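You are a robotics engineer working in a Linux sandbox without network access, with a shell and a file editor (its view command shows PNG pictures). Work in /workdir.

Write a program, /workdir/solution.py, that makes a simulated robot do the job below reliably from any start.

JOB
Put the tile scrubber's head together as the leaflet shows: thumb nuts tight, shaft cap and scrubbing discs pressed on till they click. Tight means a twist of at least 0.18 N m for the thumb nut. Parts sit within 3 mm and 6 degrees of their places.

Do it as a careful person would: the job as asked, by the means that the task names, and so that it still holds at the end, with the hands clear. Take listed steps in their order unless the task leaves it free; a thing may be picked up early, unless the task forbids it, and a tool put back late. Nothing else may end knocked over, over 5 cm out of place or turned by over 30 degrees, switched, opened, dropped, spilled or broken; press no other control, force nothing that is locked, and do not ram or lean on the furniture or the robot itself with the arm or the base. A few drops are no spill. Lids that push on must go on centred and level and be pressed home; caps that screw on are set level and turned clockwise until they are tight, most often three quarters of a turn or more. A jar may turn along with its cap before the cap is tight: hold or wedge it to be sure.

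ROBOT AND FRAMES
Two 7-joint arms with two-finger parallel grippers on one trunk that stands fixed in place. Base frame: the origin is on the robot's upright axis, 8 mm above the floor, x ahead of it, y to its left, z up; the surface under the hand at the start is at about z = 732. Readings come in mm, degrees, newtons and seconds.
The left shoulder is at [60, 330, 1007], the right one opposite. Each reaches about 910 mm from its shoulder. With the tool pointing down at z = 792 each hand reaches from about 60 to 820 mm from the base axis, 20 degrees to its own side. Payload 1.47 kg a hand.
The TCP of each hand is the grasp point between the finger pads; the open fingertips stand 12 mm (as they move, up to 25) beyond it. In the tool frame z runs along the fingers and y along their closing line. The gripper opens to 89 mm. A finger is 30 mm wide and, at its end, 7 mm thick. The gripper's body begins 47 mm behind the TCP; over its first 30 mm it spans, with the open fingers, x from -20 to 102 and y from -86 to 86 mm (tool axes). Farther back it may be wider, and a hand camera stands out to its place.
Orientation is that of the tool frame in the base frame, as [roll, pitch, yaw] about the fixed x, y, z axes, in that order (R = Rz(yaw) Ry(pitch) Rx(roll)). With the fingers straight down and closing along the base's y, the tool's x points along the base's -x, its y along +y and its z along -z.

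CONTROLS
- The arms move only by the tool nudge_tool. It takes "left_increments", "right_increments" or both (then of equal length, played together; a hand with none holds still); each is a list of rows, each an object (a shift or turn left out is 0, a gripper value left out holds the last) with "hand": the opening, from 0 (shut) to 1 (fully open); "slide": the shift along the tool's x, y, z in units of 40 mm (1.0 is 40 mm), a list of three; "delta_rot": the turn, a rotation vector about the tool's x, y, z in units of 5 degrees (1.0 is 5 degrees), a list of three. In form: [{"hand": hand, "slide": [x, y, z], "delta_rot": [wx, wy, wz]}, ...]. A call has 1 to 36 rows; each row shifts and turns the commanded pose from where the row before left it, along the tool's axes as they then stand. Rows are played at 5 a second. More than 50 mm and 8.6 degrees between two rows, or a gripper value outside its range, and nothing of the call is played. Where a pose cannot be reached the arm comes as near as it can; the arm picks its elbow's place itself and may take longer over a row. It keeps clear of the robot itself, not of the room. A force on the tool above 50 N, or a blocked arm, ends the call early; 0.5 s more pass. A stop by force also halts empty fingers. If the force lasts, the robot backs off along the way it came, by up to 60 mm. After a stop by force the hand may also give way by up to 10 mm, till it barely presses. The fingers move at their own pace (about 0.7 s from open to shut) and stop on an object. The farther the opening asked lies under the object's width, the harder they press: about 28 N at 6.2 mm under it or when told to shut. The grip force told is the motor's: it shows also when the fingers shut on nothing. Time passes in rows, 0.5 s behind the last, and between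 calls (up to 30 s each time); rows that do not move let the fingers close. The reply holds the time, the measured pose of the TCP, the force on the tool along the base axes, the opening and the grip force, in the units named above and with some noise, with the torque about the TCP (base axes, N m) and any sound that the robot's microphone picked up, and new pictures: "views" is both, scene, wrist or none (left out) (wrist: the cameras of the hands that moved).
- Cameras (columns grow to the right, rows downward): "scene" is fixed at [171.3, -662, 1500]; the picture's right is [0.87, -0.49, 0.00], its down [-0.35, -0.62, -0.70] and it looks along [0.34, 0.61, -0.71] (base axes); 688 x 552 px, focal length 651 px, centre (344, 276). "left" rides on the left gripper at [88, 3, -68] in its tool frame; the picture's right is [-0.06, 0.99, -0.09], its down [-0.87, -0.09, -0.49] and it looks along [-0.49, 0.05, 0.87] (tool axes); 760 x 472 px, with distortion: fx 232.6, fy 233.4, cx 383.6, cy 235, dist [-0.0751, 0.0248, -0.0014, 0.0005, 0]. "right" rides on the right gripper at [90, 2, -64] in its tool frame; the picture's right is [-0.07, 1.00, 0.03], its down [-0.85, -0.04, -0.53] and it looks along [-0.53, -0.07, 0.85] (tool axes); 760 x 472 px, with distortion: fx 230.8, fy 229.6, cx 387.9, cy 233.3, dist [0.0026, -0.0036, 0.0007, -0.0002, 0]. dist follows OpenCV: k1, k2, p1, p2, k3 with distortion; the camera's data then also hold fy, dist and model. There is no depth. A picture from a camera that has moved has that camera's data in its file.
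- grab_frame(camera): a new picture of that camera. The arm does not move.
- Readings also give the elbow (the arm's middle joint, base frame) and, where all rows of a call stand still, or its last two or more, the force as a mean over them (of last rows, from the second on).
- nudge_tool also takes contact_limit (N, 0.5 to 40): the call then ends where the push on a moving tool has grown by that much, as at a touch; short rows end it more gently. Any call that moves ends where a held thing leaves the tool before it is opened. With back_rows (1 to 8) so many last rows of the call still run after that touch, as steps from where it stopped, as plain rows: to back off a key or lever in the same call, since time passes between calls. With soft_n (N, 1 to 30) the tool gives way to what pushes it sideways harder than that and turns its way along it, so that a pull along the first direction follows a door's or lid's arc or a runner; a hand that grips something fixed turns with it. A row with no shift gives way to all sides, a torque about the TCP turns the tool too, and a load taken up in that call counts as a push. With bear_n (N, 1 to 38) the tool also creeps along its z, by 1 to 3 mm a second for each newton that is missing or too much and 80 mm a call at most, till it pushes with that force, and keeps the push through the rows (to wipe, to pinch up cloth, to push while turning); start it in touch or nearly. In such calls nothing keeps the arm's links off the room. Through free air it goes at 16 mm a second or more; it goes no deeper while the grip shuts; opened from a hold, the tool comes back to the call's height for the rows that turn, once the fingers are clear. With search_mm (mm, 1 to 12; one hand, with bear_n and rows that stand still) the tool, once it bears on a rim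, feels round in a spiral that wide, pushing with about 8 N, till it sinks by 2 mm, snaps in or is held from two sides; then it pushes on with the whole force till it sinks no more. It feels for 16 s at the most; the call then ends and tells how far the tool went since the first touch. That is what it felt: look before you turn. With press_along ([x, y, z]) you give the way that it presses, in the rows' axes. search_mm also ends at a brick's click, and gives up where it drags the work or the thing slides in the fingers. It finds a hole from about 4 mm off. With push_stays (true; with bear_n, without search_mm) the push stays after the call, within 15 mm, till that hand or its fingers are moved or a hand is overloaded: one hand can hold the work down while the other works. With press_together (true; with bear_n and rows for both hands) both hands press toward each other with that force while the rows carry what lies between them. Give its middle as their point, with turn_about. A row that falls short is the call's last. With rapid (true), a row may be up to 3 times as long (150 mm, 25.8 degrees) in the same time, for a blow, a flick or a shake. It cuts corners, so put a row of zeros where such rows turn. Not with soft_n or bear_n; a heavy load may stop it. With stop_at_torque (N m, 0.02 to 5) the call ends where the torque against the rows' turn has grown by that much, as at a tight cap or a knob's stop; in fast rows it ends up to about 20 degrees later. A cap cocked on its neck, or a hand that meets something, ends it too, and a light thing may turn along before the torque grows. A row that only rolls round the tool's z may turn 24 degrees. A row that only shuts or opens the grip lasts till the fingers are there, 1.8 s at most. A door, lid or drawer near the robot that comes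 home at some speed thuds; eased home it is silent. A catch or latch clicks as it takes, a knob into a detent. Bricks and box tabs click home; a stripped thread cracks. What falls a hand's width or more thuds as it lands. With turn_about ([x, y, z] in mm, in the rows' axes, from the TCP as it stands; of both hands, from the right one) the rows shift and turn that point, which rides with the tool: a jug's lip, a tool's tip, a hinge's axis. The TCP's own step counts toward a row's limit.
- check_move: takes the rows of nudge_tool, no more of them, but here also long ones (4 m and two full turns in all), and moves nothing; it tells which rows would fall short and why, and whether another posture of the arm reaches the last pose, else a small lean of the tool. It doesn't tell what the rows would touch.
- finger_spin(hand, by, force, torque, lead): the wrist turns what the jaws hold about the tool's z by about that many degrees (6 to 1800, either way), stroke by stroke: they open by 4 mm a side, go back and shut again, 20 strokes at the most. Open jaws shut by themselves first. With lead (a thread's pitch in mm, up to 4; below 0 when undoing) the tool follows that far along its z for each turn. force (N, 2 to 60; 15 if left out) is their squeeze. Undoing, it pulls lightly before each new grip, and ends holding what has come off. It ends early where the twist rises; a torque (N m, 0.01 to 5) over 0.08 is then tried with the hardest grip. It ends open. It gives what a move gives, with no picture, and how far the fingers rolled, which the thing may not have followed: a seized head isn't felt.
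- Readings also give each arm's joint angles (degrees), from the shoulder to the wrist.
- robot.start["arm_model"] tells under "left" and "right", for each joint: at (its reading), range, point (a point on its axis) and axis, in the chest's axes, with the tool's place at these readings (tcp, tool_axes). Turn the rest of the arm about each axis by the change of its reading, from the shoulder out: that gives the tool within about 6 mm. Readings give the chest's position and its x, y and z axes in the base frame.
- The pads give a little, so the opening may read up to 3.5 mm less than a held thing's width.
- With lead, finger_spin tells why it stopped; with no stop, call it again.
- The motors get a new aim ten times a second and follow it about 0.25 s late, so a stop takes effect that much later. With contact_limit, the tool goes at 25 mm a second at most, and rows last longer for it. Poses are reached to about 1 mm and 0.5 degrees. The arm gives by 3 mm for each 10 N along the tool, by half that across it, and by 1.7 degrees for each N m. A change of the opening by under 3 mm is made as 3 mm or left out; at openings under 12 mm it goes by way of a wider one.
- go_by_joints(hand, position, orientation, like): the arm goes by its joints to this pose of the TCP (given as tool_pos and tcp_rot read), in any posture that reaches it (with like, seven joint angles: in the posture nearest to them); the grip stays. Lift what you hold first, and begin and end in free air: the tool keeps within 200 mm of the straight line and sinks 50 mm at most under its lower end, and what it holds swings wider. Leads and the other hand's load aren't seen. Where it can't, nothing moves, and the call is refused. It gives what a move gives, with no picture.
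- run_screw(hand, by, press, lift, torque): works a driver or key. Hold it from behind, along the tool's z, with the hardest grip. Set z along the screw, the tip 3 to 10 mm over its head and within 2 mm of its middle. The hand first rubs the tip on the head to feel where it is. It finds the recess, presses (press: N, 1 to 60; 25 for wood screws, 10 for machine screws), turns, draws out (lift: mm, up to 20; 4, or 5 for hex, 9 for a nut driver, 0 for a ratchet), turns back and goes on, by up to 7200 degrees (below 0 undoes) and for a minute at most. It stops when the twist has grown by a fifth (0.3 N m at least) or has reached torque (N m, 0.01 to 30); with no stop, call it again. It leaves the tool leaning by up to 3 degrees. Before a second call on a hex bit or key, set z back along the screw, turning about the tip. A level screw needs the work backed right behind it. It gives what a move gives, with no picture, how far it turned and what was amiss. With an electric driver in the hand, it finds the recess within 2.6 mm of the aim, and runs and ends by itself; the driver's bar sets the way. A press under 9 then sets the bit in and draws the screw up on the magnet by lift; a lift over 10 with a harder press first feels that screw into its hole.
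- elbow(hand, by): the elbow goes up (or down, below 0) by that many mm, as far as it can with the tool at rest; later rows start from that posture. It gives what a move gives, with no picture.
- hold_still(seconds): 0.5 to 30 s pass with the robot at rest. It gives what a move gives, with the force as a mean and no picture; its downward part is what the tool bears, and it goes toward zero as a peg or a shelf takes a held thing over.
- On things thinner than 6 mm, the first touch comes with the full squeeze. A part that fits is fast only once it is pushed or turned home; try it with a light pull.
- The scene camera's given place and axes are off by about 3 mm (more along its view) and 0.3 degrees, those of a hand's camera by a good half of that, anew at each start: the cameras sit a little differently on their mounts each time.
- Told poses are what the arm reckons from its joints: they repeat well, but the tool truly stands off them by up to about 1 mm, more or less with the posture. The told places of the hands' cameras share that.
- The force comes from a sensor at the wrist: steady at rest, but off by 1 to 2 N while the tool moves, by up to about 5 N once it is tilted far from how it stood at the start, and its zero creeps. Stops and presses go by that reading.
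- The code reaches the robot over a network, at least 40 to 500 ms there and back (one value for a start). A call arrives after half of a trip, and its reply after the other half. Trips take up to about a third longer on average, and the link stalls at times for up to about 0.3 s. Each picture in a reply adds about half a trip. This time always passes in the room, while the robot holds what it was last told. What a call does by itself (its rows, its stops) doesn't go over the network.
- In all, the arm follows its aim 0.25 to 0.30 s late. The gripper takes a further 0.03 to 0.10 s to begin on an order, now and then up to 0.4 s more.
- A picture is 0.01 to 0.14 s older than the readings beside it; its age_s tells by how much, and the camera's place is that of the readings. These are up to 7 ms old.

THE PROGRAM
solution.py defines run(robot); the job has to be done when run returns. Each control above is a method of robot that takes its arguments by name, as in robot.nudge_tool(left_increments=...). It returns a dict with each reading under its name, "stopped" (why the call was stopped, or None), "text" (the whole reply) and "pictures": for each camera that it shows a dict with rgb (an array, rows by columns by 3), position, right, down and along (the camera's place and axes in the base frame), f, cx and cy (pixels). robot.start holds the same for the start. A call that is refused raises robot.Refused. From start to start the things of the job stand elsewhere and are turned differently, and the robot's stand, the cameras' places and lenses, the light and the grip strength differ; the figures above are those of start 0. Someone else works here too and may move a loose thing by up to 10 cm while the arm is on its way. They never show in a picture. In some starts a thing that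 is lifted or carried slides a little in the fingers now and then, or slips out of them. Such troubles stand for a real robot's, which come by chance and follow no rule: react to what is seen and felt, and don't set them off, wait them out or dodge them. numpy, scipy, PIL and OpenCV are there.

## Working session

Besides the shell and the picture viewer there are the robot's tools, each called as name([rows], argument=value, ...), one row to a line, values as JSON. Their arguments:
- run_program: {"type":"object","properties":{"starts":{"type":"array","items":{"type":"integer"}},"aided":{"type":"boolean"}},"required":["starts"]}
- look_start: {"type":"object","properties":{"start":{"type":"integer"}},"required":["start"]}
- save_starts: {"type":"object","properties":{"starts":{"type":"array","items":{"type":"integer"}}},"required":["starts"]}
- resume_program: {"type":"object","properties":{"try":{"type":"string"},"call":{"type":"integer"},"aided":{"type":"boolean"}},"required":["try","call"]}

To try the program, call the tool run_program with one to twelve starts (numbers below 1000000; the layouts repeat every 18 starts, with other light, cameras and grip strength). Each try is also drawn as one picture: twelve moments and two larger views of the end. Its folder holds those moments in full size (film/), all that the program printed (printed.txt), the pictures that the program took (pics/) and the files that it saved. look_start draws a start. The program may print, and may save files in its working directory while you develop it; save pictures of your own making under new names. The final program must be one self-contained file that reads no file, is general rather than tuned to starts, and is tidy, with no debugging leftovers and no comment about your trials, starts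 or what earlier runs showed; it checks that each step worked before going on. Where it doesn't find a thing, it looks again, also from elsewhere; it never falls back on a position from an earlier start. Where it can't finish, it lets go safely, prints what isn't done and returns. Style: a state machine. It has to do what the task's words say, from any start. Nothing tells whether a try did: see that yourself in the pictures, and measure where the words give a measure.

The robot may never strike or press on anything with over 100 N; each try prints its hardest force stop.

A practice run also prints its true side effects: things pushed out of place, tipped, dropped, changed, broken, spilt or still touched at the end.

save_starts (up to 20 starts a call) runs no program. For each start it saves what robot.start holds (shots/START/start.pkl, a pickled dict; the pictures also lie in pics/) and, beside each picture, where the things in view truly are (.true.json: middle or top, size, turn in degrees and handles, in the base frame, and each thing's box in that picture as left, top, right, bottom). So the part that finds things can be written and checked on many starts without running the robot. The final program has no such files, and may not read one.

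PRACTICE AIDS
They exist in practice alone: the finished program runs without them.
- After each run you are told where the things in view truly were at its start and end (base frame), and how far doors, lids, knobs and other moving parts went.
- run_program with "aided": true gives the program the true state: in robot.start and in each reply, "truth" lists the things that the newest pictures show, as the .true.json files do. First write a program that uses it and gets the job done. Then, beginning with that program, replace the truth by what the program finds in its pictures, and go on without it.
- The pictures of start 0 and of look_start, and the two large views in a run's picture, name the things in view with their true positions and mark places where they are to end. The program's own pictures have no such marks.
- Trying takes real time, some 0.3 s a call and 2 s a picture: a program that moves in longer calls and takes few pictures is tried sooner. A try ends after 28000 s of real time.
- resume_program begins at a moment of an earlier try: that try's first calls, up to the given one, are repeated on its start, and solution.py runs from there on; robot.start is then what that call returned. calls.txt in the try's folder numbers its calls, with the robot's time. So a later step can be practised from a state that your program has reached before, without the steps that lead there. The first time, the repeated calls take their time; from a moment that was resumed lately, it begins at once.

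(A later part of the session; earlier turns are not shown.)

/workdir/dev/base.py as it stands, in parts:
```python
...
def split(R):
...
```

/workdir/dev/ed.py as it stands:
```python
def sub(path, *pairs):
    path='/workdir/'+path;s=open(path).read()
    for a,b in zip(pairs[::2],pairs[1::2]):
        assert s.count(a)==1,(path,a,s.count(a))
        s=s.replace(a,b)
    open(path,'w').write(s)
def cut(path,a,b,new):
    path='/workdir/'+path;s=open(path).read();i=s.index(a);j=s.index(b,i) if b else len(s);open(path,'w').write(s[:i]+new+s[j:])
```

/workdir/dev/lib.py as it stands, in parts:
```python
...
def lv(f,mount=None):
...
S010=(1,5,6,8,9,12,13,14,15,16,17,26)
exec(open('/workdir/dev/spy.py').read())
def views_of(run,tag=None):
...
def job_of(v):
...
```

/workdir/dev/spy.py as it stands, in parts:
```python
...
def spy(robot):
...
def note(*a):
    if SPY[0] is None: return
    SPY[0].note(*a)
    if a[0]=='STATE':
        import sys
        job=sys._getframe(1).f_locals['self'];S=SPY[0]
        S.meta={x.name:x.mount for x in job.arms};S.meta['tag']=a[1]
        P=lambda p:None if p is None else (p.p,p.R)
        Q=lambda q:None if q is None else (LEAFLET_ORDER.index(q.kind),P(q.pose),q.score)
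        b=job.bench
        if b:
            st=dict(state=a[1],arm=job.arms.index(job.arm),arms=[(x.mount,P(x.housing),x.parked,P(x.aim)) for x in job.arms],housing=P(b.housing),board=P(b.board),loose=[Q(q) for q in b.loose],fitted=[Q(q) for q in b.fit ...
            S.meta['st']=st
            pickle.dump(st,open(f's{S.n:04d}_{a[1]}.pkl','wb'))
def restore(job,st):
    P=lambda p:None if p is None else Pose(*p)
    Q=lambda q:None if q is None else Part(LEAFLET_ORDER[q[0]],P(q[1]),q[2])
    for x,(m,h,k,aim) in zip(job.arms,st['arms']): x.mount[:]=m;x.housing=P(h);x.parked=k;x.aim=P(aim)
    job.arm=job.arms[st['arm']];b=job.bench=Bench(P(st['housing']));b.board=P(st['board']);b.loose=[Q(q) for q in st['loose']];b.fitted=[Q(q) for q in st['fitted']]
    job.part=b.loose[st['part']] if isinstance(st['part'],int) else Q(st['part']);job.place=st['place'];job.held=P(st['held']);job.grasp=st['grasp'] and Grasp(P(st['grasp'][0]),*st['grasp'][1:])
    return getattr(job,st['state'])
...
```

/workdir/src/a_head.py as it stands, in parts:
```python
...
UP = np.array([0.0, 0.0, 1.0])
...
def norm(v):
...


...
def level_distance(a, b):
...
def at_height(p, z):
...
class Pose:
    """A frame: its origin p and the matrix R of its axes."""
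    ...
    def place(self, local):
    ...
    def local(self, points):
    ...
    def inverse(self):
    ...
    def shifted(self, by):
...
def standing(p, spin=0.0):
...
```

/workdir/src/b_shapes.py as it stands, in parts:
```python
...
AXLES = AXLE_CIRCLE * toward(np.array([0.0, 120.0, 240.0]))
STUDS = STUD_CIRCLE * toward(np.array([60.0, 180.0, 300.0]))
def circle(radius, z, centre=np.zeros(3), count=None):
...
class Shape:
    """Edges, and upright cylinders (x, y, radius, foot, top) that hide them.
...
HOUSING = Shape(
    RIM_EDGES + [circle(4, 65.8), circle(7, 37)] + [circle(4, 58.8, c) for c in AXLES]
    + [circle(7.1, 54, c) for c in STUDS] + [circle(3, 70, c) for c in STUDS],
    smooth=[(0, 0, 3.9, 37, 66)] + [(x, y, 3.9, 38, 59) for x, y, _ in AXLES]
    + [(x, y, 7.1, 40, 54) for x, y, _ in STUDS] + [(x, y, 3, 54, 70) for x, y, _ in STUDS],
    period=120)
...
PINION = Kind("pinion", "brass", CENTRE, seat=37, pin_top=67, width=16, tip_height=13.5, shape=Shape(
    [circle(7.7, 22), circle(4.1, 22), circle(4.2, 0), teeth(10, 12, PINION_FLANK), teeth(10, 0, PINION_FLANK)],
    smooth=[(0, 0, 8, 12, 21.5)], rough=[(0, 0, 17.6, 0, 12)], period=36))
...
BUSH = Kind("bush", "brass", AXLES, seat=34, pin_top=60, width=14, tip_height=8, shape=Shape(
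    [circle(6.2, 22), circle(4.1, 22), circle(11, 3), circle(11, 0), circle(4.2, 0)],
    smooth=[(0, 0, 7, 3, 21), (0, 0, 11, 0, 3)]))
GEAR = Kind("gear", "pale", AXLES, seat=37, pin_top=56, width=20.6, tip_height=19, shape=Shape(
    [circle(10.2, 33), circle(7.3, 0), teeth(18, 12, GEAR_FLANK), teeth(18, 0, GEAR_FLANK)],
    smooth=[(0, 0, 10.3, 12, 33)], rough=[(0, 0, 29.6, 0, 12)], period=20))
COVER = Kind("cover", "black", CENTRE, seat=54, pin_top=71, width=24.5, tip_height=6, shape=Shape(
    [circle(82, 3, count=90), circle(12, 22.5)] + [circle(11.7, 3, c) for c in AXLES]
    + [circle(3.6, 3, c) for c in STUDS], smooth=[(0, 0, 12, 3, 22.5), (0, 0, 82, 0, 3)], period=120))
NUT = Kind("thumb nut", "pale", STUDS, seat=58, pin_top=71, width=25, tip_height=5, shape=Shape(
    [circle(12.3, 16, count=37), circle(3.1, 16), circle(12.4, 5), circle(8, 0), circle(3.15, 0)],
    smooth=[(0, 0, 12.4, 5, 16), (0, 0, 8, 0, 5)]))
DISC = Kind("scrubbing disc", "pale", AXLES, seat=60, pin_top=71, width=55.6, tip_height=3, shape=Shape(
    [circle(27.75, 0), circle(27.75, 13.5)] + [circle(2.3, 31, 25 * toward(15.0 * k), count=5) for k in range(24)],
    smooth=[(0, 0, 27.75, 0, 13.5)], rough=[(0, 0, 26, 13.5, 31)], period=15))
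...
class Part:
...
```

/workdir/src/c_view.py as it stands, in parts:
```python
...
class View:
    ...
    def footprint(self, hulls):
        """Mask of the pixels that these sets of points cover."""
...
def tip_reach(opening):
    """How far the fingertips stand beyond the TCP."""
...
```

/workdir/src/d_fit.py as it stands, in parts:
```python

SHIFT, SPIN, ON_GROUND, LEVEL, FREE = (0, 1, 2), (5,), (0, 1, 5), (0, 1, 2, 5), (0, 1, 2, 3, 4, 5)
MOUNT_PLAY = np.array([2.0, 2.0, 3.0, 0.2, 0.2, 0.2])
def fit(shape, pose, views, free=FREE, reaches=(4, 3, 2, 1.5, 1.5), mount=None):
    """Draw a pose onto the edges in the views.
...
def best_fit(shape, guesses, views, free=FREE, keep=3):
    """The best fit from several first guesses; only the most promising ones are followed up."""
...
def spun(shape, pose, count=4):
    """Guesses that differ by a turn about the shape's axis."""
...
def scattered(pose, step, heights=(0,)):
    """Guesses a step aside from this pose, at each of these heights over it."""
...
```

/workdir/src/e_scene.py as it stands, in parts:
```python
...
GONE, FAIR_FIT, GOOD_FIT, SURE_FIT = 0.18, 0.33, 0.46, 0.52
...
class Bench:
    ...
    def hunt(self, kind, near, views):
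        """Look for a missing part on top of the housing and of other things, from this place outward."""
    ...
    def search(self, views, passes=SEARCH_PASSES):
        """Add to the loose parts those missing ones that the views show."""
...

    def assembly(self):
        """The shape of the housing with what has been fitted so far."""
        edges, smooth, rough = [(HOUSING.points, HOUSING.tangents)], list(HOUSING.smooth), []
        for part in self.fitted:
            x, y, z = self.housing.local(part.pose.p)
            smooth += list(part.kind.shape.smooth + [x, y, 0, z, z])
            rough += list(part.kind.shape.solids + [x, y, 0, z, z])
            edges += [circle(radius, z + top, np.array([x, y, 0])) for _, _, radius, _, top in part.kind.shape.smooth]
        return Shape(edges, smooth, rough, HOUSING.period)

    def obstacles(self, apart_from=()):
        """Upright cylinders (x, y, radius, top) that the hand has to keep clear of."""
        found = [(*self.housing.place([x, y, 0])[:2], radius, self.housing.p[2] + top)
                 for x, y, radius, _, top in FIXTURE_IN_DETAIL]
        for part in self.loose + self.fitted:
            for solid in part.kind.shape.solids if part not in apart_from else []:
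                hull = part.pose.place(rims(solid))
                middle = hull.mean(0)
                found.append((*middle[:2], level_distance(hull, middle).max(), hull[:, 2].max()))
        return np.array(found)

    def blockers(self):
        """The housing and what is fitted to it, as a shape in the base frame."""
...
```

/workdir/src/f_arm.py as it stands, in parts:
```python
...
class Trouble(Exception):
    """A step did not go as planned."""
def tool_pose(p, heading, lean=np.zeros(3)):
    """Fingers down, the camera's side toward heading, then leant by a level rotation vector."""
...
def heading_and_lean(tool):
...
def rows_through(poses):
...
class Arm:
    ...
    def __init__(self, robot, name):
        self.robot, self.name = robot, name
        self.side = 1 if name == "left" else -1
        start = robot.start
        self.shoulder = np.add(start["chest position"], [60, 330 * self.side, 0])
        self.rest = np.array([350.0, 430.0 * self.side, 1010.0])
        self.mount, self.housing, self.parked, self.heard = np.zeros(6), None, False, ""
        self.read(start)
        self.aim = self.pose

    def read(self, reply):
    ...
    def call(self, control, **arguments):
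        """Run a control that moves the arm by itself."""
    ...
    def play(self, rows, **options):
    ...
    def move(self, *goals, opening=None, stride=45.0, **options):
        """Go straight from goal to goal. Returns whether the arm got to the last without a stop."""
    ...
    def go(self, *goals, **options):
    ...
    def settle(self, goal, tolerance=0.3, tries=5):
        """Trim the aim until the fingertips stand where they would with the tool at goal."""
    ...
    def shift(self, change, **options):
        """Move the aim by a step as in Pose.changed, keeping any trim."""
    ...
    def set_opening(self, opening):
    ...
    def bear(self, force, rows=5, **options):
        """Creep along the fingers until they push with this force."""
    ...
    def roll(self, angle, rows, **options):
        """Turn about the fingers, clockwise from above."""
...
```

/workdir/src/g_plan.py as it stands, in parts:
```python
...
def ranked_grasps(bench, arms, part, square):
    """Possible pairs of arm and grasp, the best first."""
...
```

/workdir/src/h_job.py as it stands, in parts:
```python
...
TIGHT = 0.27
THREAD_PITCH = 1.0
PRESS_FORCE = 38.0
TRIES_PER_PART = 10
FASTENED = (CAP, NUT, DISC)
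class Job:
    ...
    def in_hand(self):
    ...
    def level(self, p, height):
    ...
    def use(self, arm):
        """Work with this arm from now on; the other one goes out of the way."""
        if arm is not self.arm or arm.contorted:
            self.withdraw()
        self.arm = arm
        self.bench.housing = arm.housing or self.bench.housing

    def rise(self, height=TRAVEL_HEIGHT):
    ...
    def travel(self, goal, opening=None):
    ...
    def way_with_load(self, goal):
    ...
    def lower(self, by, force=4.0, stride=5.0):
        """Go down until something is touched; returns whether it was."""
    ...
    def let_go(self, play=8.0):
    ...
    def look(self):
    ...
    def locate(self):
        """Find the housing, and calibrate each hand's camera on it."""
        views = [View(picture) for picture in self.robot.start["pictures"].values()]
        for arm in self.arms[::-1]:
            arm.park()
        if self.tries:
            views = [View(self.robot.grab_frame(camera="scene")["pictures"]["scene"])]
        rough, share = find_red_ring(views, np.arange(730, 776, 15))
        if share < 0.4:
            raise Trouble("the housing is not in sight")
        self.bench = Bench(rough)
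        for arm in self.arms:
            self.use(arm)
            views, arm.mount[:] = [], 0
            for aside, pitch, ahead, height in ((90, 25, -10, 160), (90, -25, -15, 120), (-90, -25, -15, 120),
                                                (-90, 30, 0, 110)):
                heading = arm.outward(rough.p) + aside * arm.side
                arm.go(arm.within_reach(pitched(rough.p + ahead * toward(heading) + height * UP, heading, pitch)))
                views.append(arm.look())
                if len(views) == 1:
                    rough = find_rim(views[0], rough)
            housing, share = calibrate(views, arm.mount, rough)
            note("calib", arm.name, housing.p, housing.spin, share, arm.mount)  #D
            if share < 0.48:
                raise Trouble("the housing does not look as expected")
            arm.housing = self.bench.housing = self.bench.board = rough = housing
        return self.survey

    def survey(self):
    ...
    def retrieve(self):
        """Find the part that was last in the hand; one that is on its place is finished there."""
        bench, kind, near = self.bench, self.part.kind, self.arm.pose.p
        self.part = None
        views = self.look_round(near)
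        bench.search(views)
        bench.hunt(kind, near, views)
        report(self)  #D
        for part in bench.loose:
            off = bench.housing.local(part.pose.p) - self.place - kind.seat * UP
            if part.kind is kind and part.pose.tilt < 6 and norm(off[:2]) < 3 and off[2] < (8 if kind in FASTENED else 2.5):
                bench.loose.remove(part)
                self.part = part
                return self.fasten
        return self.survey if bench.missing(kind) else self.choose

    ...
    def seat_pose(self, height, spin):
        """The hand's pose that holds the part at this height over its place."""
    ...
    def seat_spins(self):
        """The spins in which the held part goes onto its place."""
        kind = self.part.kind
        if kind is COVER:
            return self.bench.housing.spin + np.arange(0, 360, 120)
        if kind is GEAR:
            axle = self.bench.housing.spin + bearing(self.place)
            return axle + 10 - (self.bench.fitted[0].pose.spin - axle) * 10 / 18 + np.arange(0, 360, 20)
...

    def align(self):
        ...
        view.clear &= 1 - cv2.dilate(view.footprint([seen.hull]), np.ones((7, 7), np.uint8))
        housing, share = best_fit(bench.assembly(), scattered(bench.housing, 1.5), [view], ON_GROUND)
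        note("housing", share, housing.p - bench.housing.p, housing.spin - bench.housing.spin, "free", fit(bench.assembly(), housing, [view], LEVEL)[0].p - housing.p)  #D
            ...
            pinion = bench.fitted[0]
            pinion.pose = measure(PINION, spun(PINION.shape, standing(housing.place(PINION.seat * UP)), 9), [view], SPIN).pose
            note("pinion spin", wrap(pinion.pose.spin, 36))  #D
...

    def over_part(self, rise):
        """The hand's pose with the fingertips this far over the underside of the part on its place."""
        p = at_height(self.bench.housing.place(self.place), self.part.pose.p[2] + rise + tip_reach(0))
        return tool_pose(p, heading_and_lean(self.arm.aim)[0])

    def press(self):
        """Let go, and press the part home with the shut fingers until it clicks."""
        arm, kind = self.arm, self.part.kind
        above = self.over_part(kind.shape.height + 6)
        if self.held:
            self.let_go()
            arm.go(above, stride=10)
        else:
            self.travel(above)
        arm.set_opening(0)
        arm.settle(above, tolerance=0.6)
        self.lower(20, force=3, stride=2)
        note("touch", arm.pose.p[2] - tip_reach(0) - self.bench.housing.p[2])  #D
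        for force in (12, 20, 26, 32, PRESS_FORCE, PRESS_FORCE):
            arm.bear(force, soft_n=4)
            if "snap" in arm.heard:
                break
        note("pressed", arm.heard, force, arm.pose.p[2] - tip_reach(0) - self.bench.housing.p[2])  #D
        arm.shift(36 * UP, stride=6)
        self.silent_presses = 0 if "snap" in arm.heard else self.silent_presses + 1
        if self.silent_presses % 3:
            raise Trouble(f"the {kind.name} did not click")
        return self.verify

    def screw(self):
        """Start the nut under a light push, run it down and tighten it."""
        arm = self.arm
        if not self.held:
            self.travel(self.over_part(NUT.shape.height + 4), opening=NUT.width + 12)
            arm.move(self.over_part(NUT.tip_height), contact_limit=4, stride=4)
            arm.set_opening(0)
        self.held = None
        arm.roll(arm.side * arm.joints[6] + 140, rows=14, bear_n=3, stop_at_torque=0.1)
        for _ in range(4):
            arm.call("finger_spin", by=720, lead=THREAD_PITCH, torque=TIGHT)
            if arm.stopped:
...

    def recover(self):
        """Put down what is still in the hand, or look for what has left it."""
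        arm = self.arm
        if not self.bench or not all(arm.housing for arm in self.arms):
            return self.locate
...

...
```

View /workdir/m.png

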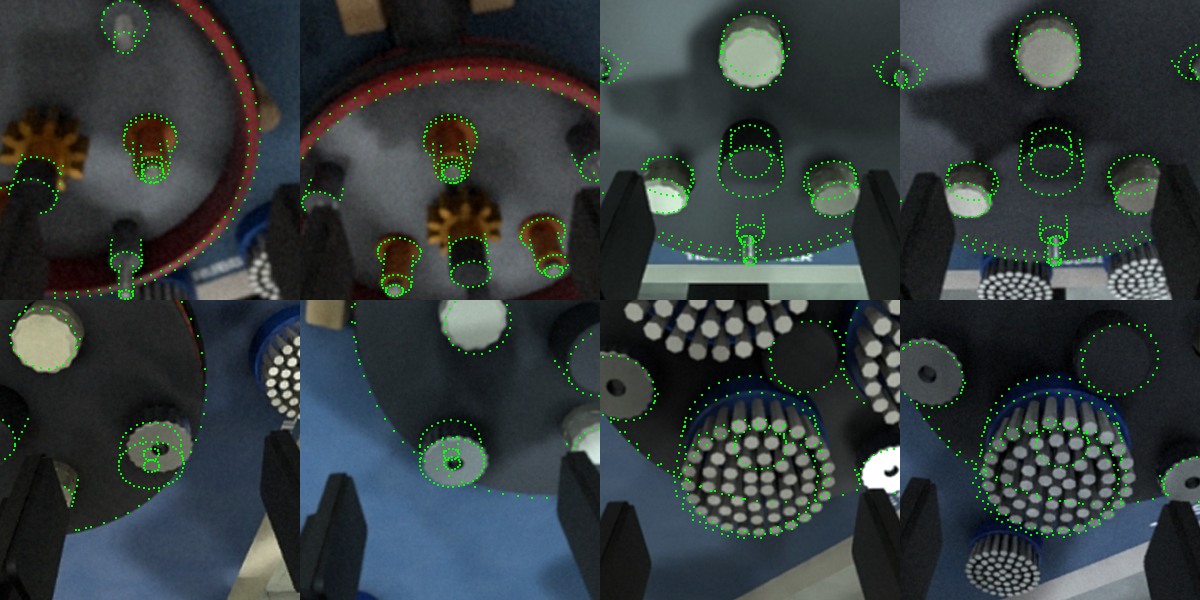

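```bash
cd /workdir && python3 - <<'E'
exec(open('dev/ed.py').read())
cut('src/e_scene.py','    def assembly(self)','    def obstacles(','''    def follow_housing(self, view):
        """Measure the housing again, with what is fitted to it: it has some play in its stops."""
        edges, smooth, rough = [(HOUSING.points, HOUSING.tangents)], list(HOUSING.smooth), []
        for part in self.fitted:
            shape, (x, y, z) = part.kind.shape, self.housing.local(part.pose.p)
            smooth += list(shape.smooth + [x, y, 0, z, z])
            rough += list(shape.solids + [x, y, 0, z, z])
            if shape.period:
                edges += [circle(radius, z + top, np.array([x, y, 0])) for _, _, radius, _, top in shape.smooth]
            else:
                edges.append((shape.points + [x, y, z], shape.tangents))
        guesses = [pose @ standing(np.zeros(3), spin) for pose in scattered(self.housing, 1.5) for spin in (0, 2.5, -2.5)]
        housing, share = best_fit(Shape(edges, smooth, rough, HOUSING.period), guesses, [view], ON_GROUND)
        note("housing", share, housing.p - self.housing.p, housing.spin - self.housing.spin)  #D
        if share > FAIR_FIT:
            self.move_housing(housing)

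    def move_housing(self, pose):
        for part in self.fitted:
            part.pose = pose @ self.housing.inverse() @ part.pose
        self.housing = pose

''')
sub('src/h_job.py','        self.bench.housing = arm.housing or self.bench.housing\n','        self.bench.move_housing(arm.housing or self.bench.housing)\n')
cut('src/h_job.py','        housing, share = best_fit(bench.assembly()','        if kind is GEAR:\n            pinion','''        bench.follow_housing(view)
        arm.housing = bench.housing
''')
sub('src/h_job.py','standing(housing.place(PINION.seat * UP)), 9)','pinion.pose, 9)')
sub('src/b_shapes.py','''[circle(82, 3, count=90), circle(12, 22.5)] + [circle(11.7, 3, c) for c in AXLES]
    + [circle(3.6, 3, c) for c in STUDS], smooth=[(0, 0, 12, 3, 22.5), (0, 0, 82, 0, 3)]''','''[circle(82, 4, count=90), circle(12, 23)] + [circle(11.7, 4, c) for c in AXLES]
    + [circle(3.6, 4, c) for c in STUDS], smooth=[(0, 0, 12, 4, 23), (0, 0, 82, 0, 4)]''')
E
cat > dev/t3.py <<'E'
exec(open('dev/lib.py').read())
LOG=[]
def note(*a): LOG.append(a)
ims=[];cov=[]
for s in (0,2,3,6,7,10,11,16):
    out=[]
    for f in views_of(f'013_start{s}','align'):
        v=lv(f);j=job_of(v);b=j.bench;k=j.part.kind
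        if k is COVER:
            P,sh=fit(k.shape,j.in_hand,[v],LEVEL);cov.append((round(sh,2),round(P.p[2]-j.in_hand.p[2],1)))
        if k not in (NUT,DISC): continue
        for q in b.fitted:
            pl=min(q.kind.places,key=lambda p:level_distance(b.housing.place(p),q.pose.p));q.pose=Pose(b.housing.place(pl+q.kind.seat*UP),q.pose.R)
        v.clear &= 1 - cv2.dilate(v.footprint([Part(k,j.in_hand).hull]), np.ones((7, 7), np.uint8))
        b.follow_housing(v);_,sh,d,sp=LOG[-1]
        n=int(f[-8:-4]);old=[l for l in open(f'runs/013_start{s}/log.txt').read().split(f'\n{n} pic')[1].split('\n') if l.startswith('# housing')][0]
        out.append(f"{k.name[-3:]} {sh:.2f} d{norm(d):.1f} s{sp:.1f}(old {old.split(']')[1].split()[0]})")
    print(s,' | '.join(out))
print([tuple(map(float,c)) for c in cov])
E
python3 dev/t3.py; for s in 0 6; do grep -E '^# (searched|height|PART)' runs/013_start$s/log.txt | awk '/PART/{printf "\n%s ",$3 $4;next}{printf "%s %s%s%s%s; ",substr($2,1,1),$3,$4,$5,$6}' | grep " s " | cut -c1-220; done
```

```text
0 nut 0.70 d0.3 s-0.5(old -0.48) | nut 0.61 d0.7 s0.1(old -0.31) | nut 0.59 d0.7 s0.0(old -0.31) | nut 0.66 d3.0 s0.1(old -0.91) | isc 0.56 d0.8 s-0.8(old -1.43) | isc 0.40 d3.4 s2.4(old 0.02) | isc 0.61 d2.0 s0.8(old 1.36)
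2 nut 0.65 d0.9 s0.6(old 0.12) | nut 0.64 d0.4 s0.0(old -0.22) | nut 0.58 d0.6 s-0.2(old 0.0) | isc 0.70 d0.3 s-0.5(old -0.86) | isc 0.61 d0.7 s0.4(old -0.39) | isc 0.64 d0.9 s0.8(old -0.39)
3 nut 0.58 d0.2 s0.1(old 0.21) | nut 0.54 d0.3 s-0.6(old 0.08) | nut 0.64 d0.6 s0.2(old -0.01) | isc 0.50 d0.3 s-0.2(old 0.06) | isc 0.59 d0.6 s-0.2(old 0.06) | isc 0.68 d0.9 s0.3(old 0.64) | isc 0.66 d1.2 s-0.2(old -0.22)
6 nut 0.60 d0.5 s0.0(old -0.37) | nut 0.60 d0.7 s0.2(old -0.95) | nut 0.51 d0.8 s0.8(old -1.73) | isc 0.56 d0.3 s2.6(old -0.35) | isc 0.74 d1.7 s3.0(old -0.92) | isc 0.55 d0.6 s0.5(old -0.85)
7 nut 0.67 d0.1 s-0.1(old 0.04) | nut 0.66 d0.4 s0.4(old 0.3) | nut 0.60 d0.1 s-0.0(old 0.21) | isc 0.56 d0.3 s0.0(old 0.24) | isc 0.54 d0.3 s-0.3(old 0.24) | isc 0.72 d1.3 s-0.6(old -0.2)
10 nut 0.46 d0.7 s-0.2(old -0.05) | nut 0.62 d0.4 s-0.3(old -0.94) | nut 0.49 d1.0 s-0.7(old -0.68) | isc 0.48 d1.1 s0.2(old -0.25) | isc 0.70 d0.5 s-0.6(old -1.82) | isc 0.61 d3.6 s0.6(old -0.04)
11 nut 0.62 d0.2 s0.1(old 0.56) | nut 0.61 d1.3 s-0.6(old -0.2) | nut 0.54 d0.8 s-0.5(old -0.2) | nut 0.59 d1.7 s-0.6(old -0.44) | isc 0.61 d1.0 s0.1(old 0.67) | isc 0.50 d0.6 s0.0(old 0.93) | isc 0.74 d1.6 s-0.5(old 2.16)
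16 nut 0.55 d0.2 s-0.1(old -0.16) | nut 0.52 d0.4 s-0.2(old -0.53) | nut 0.62 d0.8 s-0.1(old -0.21) | isc 0.64 d0.3 s-0.1(old -0.48) | isc 0.71 d0.3 s0.3(old -0.25) | isc 0.72 d1.0 s0.6(old -0.82)
[(0.6, -1.0), (0.64, -0.5), (0.65, -0.8), (0.74, -0.6), (0.68, -0.3), (0.7, -0.9), (0.7, -0.4), (0.69, -0.6)]
pinion[-114.49 h 64.3[-0.19-0.42]; s 36.2[1.71-0.02]; h 36.21[1.71-0.12]; 
bush[-65.87 h 57.7[0.47-0.31]; s 33.3[1.77-0.61]; h 33.5[1.77-0.61]; 
gear[108.98 h 51.4[-0.330.25]; s 36.3[-0.530.35]; h 36.4[-0.530.35]; 
thumbnut h 69.8[0.430.44]; s 62.0[0.231.14]; h 62.0[0.231.14]; 
thumbnut h 71.1[-0.48-0.08]; s 63.5[1.122.82]; h 63.6[1.122.82]; 
thumbnut h 70.6[-0.970.44]; s 63.1[2.136.34]; h 63.1[2.136.34]; 
scrubbingdisc h 71.1[-0.22-0.02]; s 63.8[1.580.88]; h 63.5[1.281.18]; 
bush[-116.05 h 57.3[0.870.08]; s 33.02[2.17-0.52]; h 33.12[1.97-0.62]; 
bush[-15.31 h 57.1[0.11-0.07]; s 33.41[1.31-0.27]; h 33.61[1.21-0.37]; 
cover[ h 71.0[-0.66-0.44]; s 53.9[0.14-0.34]; h 53.9[-0.06-0.44]; 
thumbnut h 70.5[-0.30.52]; s 62.8[-0.21.12]; h 62.8[-0.11.12]; 
scrubbingdisc h 69.0[-0.70.58]; s 61.3[-0.71.58]; h 61.3[-0.91.68]; 
```

```bash
cd /workdir && python3 - <<'E'
exec(open('dev/ed.py').read())
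sub('src/e_scene.py','scattered(self.housing, 1.5) for spin','scattered(self.housing, 2) for spin')
sub('src/f_arm.py','self.mount, self.housing, self.parked','self.mount, self.board_level, self.parked')
sub('src/h_job.py','        self.bench.move_housing(arm.housing or self.bench.housing)\n','''        if arm.board_level:
            self.bench.move_housing(Pose(at_height(self.bench.housing.p, arm.board_level), self.bench.housing.R))
''','''            arm.housing = self.bench.housing = self.bench.board = rough = housing
''','''            self.bench.housing = self.bench.board = rough = housing
            arm.board_level = housing.p[2]
''','        arm.housing = bench.housing\n','','all(arm.housing for arm','all(arm.board_level for arm',
'''            if part.kind is kind and part.pose.tilt < 6 and norm(off[:2]) < 3 and off[2] < (8 if kind in FASTENED else 2.5):
''','''            if part.kind is kind and part.pose.tilt < 7 and norm(off[:2]) < 5 and off[2] < slack:
''','''        for part in bench.loose:
            off =''','''        slack = kind.pin_top - kind.seat - 3 if kind in FASTENED else SEAT_TOLERANCE
        for part in bench.loose:
            off =''','THREAD_PITCH = 1.0\n','THREAD_PITCH = 1.0\nSEAT_TOLERANCE = 2.2\n')
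cut('src/h_job.py','    def over_part(self','    def recover(self','''    def over_part(self, rise):
        """The hand's pose with the fingertips this far over the underside of the part on its place."""
        return tool_pose(self.part.pose.p + (rise + tip_reach(0)) * UP, heading_and_lean(self.arm.aim)[0])

    def feel_top(self):
        """Touch the part's top with the shut fingers. Returns how far it stands proud of its seat."""
        arm, kind = self.arm, self.part.kind
        above = self.over_part(kind.shape.height + 6)
        if level_distance(arm.pose.p, above.p) > 8:
            self.travel(above)
        arm.go(above, stride=10)
        arm.set_opening(0)
        arm.settle(above, tolerance=0.6)
        self.lower(22, force=3, stride=2)
        return self.proud

    @property
    def proud(self):
        kind = self.part.kind
        return self.arm.pose.p[2] - tip_reach(0) - self.bench.housing.p[2] - kind.seat - kind.shape.height

    def press(self):
        """Press the part home with the shut fingers until it clicks."""
        arm = self.arm
        if self.held:
            self.let_go()
        before = self.feel_top()
        for force in (12, 20, 26, 32, PRESS_FORCE, PRESS_FORCE):
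            arm.bear(force, soft_n=4)
            if "snap" in arm.heard:
                break
        proud = self.proud
        note("pressed", arm.heard, force, before, proud)  #D
        arm.shift(36 * UP, stride=6)
        self.silent_presses = 0 if "snap" in arm.heard else self.silent_presses + 1
        if self.silent_presses % 3 or abs(proud) > SEAT_TOLERANCE:
            raise Trouble(f"the {self.part.kind.name} did not click home")
        return self.record

    def screw(self):
        """Start the nut under a light push, run it down and tighten it."""
        arm = self.arm
        if not self.held:
            self.travel(self.over_part(NUT.shape.height + 4), opening=NUT.width + 12)
            arm.move(self.over_part(NUT.tip_height), contact_limit=4, stride=4)
            arm.set_opening(0)
        self.held = None
        arm.roll(arm.side * arm.joints[6] + 140, rows=14, bear_n=3, stop_at_torque=0.1)
        for _ in range(4):
            arm.call("finger_spin", by=720, lead=THREAD_PITCH, torque=TIGHT)
            if arm.stopped:
                break
        arm.set_opening(0)
        arm.roll(10, rows=10, stop_at_torque=TIGHT - 0.03)
        holds = "torque" in str(arm.stopped)
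        self.let_go()
        proud = self.feel_top()
        note("screwed", holds, proud)  #D
        if not holds or abs(proud) > SEAT_TOLERANCE:
            raise Trouble("the thumb nut is not tight on the cover")
        return self.record

    def verify(self):
        """Let go, and see that the part sits at its place."""
        bench, arm, kind = self.bench, self.arm, self.part.kind
        if self.held:
            self.let_go()
        arm.go(Pose(self.level(self.part.pose.p, 108), arm.aim.R), stride=15)
        arm.set_opening(70)
        view = arm.look()
        bench.follow_housing(view)
        view.blockers = bench.blockers()
        seat = standing(bench.housing.place(self.place + kind.seat * UP), self.part.pose.spin)
        guesses = [guess for up in range(0, 13, 2) for guess in spun(kind.shape, seat.shifted(up * UP), 1 if kind is COVER else 3)]
        self.part.pose, share = best_fit(kind.shape, guesses, [view], ON_PIN)
        note("SEATED", kind.name, share, self.part.pose.p[2] - seat.p[2], 0)  #D
        if share < FAIR_FIT or abs(self.part.pose.p[2] - seat.p[2]) > SEAT_TOLERANCE:
            raise Trouble(f"the {kind.name} is not seen at its place")
        return self.record

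    def record(self):
        self.part.pose = standing(self.bench.housing.place(self.place + self.part.kind.seat * UP), self.part.pose.spin)
        self.bench.fitted.append(self.part)
        self.part, self.tries = None, 0
        return self.choose

''')
sub('src/d_fit.py','SHIFT, SPIN, ON_GROUND, LEVEL, FREE = (0, 1, 2), (5,), (0, 1, 5),','SHIFT, SPIN, ON_PIN, ON_GROUND, LEVEL, FREE = (0, 1, 2), (5,), (2, 5), (0, 1, 5),')
sub('dev/spy.py','(x.mount,P(x.housing),x.parked','(x.mount,x.board_level,x.parked','x.housing=P(h)','x.board_level=h[0][2] if isinstance(h,tuple) else h')
E
cat > dev/xdrop.py <<'E'
# dev: let each part fall once, near or over the housing; nuts are only set on their studs
_align=Job.align
NUT.seat=64.0
def _drop(self):
    arm,b=self.arm,self.bench
    if not hasattr(self,'rng'):
        self.rng=np.random.default_rng(int(abs(sum(self.robot.start['left_tool_pos']))*10));self.first=self.rng.choice(FIRST);self.dropped=set()
    k=len(b.fitted)
    if k<self.first or k in self.dropped or len(self.dropped)>=MAXDROPS: return _align(self)
    self.dropped.add(k);kind=self.part.kind
    way=self.way_with_load(self.seat_pose(kind.pin_top+(25 if kind is DISC else 14),self.in_hand.spin))
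    ok=[i for i,p in enumerate(way) if level_distance(p.p,b.housing.p)<100+kind.shape.radius and i>1]
    i=self.rng.choice(ok[:-2] or ok)
    rows=rows_through(arm.way(way[:i+1]));j=max(0,len(rows)-3)
    rows[j]['hand']=(arm.opening+3.5)/89
    for f in range(0,len(rows),36): arm.play(rows[f:f+36])
    arm.aim=arm.pose;arm.shift(12*UP);arm.set_opening(0)
    note('DROP',k,kind.name,b.housing.local(arm.pose.p))
    raise Trouble('test drop '+kind.name)
_drop.__name__='align'
Job.align=_drop
def screw(self):
    if self.held: self.let_go()
    return self.record
Job.screw=screw
_record=Job.record
def record(self):
    nxt=_record(self)
    return self.finish if len(self.dropped)>=MAXDROPS else nxt
Job.record=record
FIRST=(0,0,4,7,10);MAXDROPS=6
E
EXTRA=dev/xdrop.py dev/mk; cat > dev/t3.py <<'E'
exec(open('dev/lib.py').read())
def note(*a): print(*a)
fs=views_of('013_start12','survey');print(len(fs))
V=[lv(f) for f in fs[8:16]];j=job_of(V[0]);b=j.bench
for v in V: v.blockers=b.blockers()
b.loose=[];t=time.time();b.search(V);print(len(b.loose),time.time()-t);b.hunt(BUSH,b.housing.p,V);print(time.time()-t,b.loose[-1].middle,b.loose[-1].pose.tilt)
o=ranked_grasps(b,j.arms,b.loose[-1],False);print(time.time()-t,len(o))
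E
python3 dev/t3.py
```

```text
1631 solution.py
56
10 15.287683486938477
hunted 59 (0.7, 176, array([-37.,  58.,  43.])) (0.65, 2, array([-20.,  37.,  43.])) (0.64, 2, array([-20.,  37.,  43.])) (0.64, 2, array([-20.,  37.,  43.]))
68.2508635520935 [459.32 -32.98 797.51] 175.81733089294696
grasp costs [25.49 25.69 26.06]
75.28448867797852 236
```

```bash
cd /workdir && wc -l src/*.py dev/*.py && cat src/f_arm.py
```

```text
   100 src/a_head.py
   139 src/b_shapes.py
   130 src/c_view.py
    81 src/d_fit.py
    32 src/e_find.py
   258 src/e_scene.py
   160 src/f_arm.py
   161 src/g_plan.py
   483 src/h_job.py
    59 dev/base.py
     8 dev/ed.py
    73 dev/exp1.py
    51 dev/exp2.py
    55 dev/lib.py
    18 dev/m1.py
    42 dev/m2.py
    49 dev/meas.py
    11 dev/mont.py
    56 dev/spy.py
    13 dev/t1.py
    20 dev/t2.py
     7 dev/t3.py
    11 dev/t4.py
    23 dev/viz.py
    19 dev/x1.py
    31 dev/xdrop.py
  2090 total


# ---------------------------------------------------------------------------------------------
# The arms
# ---------------------------------------------------------------------------------------------

FINGERS_DOWN = np.diag([1.0, -1.0, -1.0])
FULL_OPENING, FULL_STRETCH = 89.0, 640.0


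class Trouble(Exception):
    """A step did not go as planned."""


def tool_pose(p, heading, lean=np.zeros(3)):
    """Fingers down, the camera's side toward heading, then leant by a level rotation vector."""
    return Pose(p, turn(lean) @ turn(UP * heading) @ FINGERS_DOWN)


def pitched(p, heading, pitch):
    """Fingers down, then swung toward the camera's side by pitch, which lifts the camera."""
    return tool_pose(p, heading, pitch * toward(heading - 90))


def heading_and_lean(tool):
    flipped = Pose(tool.p, tool.R @ FINGERS_DOWN)
    return flipped.spin, lean_to(flipped.axis)


def rows_through(poses):
    steps = [a.inverse() @ b for a, b in zip(poses, poses[1:])]
    return [{"slide": (step.p / 40).tolist(), "delta_rot": (turn_vector(step.R) / 5).tolist()} for step in steps]


class Arm:
    """One arm, moved by absolute poses."""

    def __init__(self, robot, name):
        self.robot, self.name = robot, name
        self.side = 1 if name == "left" else -1
        start = robot.start
        self.shoulder = np.add(start["chest position"], [60, 330 * self.side, 0])
        self.rest = np.array([350.0, 430.0 * self.side, 1010.0])
        self.mount, self.board_level, self.parked, self.heard = np.zeros(6), None, False, ""
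        self.read(start)
        self.aim = self.pose

    def read(self, reply):
        self.reply = reply
        own = {k[len(self.name) + 1:]: v for k, v in reply.items() if k.startswith(self.name)}
        self.pose = Pose(own["tool_pos"], Rotation.from_euler("xyz", own["tcp_rot"], degrees=True).as_matrix())
        self.opening, self.force = own["grip_width"], np.array(own["contact_force"])
        self.torque = np.array(own["wrist_torque"])
        self.joints = np.array(own["joint angles"])
        self.heard += str(reply.get("heard") or "")
        self.stopped = reply["stopped"] or next((k for k in own if "out of reach" in k), None)

    def call(self, control, **arguments):
        """Run a control that moves the arm by itself."""
        self.read(getattr(self.robot, control)(hand=self.name, **arguments))
        self.aim = self.pose

    def park(self):
        """Go to the rest place at the side, which also gives the elbow its usual place again."""
        if not self.parked:
            self.call("go_by_joints", position=self.rest.tolist(), orientation=[180, 0, 90 * self.side],
                      like=[-19, -20, 0, 120, 0, 80, 71])
            self.parked = not self.stopped

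    def play(self, rows, **options):
        self.parked = False
        self.read(self.robot.nudge_tool(**{self.name + "_increments": rows}, **options))

    def outward(self, p):
        return bearing(p - self.shoulder)

    def stretch(self, tool):
        """Distance from the shoulder to the wrist with the tool at this pose."""
        flange = tool.place([0, 0, -247.0]) - self.shoulder
        along = flange @ tool.axis
        return np.hypot(norm(flange - along * tool.axis) - 76, along)

    def within_reach(self, tool):
        while self.stretch(tool) > FULL_STRETCH:
            tool = tool.shifted(-2 * toward(self.outward(tool.p)))
        return tool

    def wrist_angle(self, tool):
        return wrap(heading_and_lean(tool)[0] - self.outward(tool.p))

    def way(self, goals, stride=45.0, swing=8.0):
        """Poses in short steps from the aim through the goals; a long turn goes the way that the wrist allows."""
        poses, wrist = [self.aim], self.side * self.joints[6]
        for start, goal in zip([self.aim, *goals], goals):
            (heading, lean), (end_heading, end_lean) = heading_and_lean(start), heading_and_lean(goal)
            wrist += wrap(self.wrist_angle(start) - wrist) + self.outward(start.p) - self.outward(goal.p)
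            sweep = wrap(end_heading - heading)
            if abs(sweep) > 25 or level_distance(start.p, goal.p) > 80:
                sweep = wrap(wrist + sweep) - wrist
            wrist += sweep
            count = np.ceil(max(norm(goal.p - start.p) / stride, (abs(sweep) + norm(end_lean - lean)) / swing, 1) - 0.01)
            poses += [tool_pose(start.p + share * (goal.p - start.p), heading + share * sweep,
                                lean + share * (end_lean - lean)) for share in np.arange(1, count + 1) / count]
        return poses

    def can_follow(self, goals):
        poses = self.way(goals)
        rows = rows_through([poses[int(k)] for k in np.linspace(0, len(poses) - 1, min(len(poses), 24))])
        return "every row is in reach" in self.robot.check_move(**{self.name + "_increments": rows})["text"]

    def move(self, *goals, opening=None, stride=45.0, **options):
        """Go straight from goal to goal. Returns whether the arm got to the last without a stop."""
        rows = rows_through(self.way(goals, stride))
        if opening is not None:
            rows[0]["hand"] = opening / FULL_OPENING
        for first in range(0, len(rows), 36):
            self.play(rows[first:first + 36], **options)
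            if self.stopped:
                break
        miss = self.miss(goals[-1])
        self.aim = self.pose if self.stopped or norm(miss[:3]) > 4 else goals[-1].changed(-0.3 * miss)
        return not self.stopped

    def go(self, *goals, **options):
        if not self.move(*goals, **options):
            raise Trouble(f"the {self.name} arm was stopped: {self.stopped}")

    def miss(self, goal):
        return np.concatenate([goal.p - self.pose.p, turn_vector(goal.R @ self.pose.R.T)])

    def settle(self, goal, tolerance=0.3, tries=5):
        """Trim the aim until the fingertips stand where they would with the tool at goal."""
        tips = [0, 0, 25.0]
        for _ in range(tries):
            miss = self.miss(goal)
            if level_distance(goal.place(tips), self.pose.place(tips)) < tolerance and abs(miss[2]) < 0.8 \
                    and norm(miss[3:]) < 0.5:
                break
            self.shift(0.6 * miss)

    def shift(self, change, **options):
        """Move the aim by a step as in Pose.changed, keeping any trim."""
        return self.move(self.aim.changed(np.concatenate([change, np.zeros(6 - len(change))])), **options)

    def set_opening(self, opening):
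        self.play([{"hand": opening / FULL_OPENING}])

    def bear(self, force, rows=5, **options):
        """Creep along the fingers until they push with this force."""
        self.play([{}] * rows, bear_n=force, **options)
        self.aim = self.pose

    def roll(self, angle, rows, **options):
        """Turn about the fingers, clockwise from above."""
        self.play([{"delta_rot": [0, 0, angle / rows / 5]}] * rows, **options)
        self.aim = self.pose

    def look(self):
        picture = self.robot.grab_frame(camera=self.name)["pictures"][self.name]
        return View(picture, self.mount, self.pose, self.opening)
```

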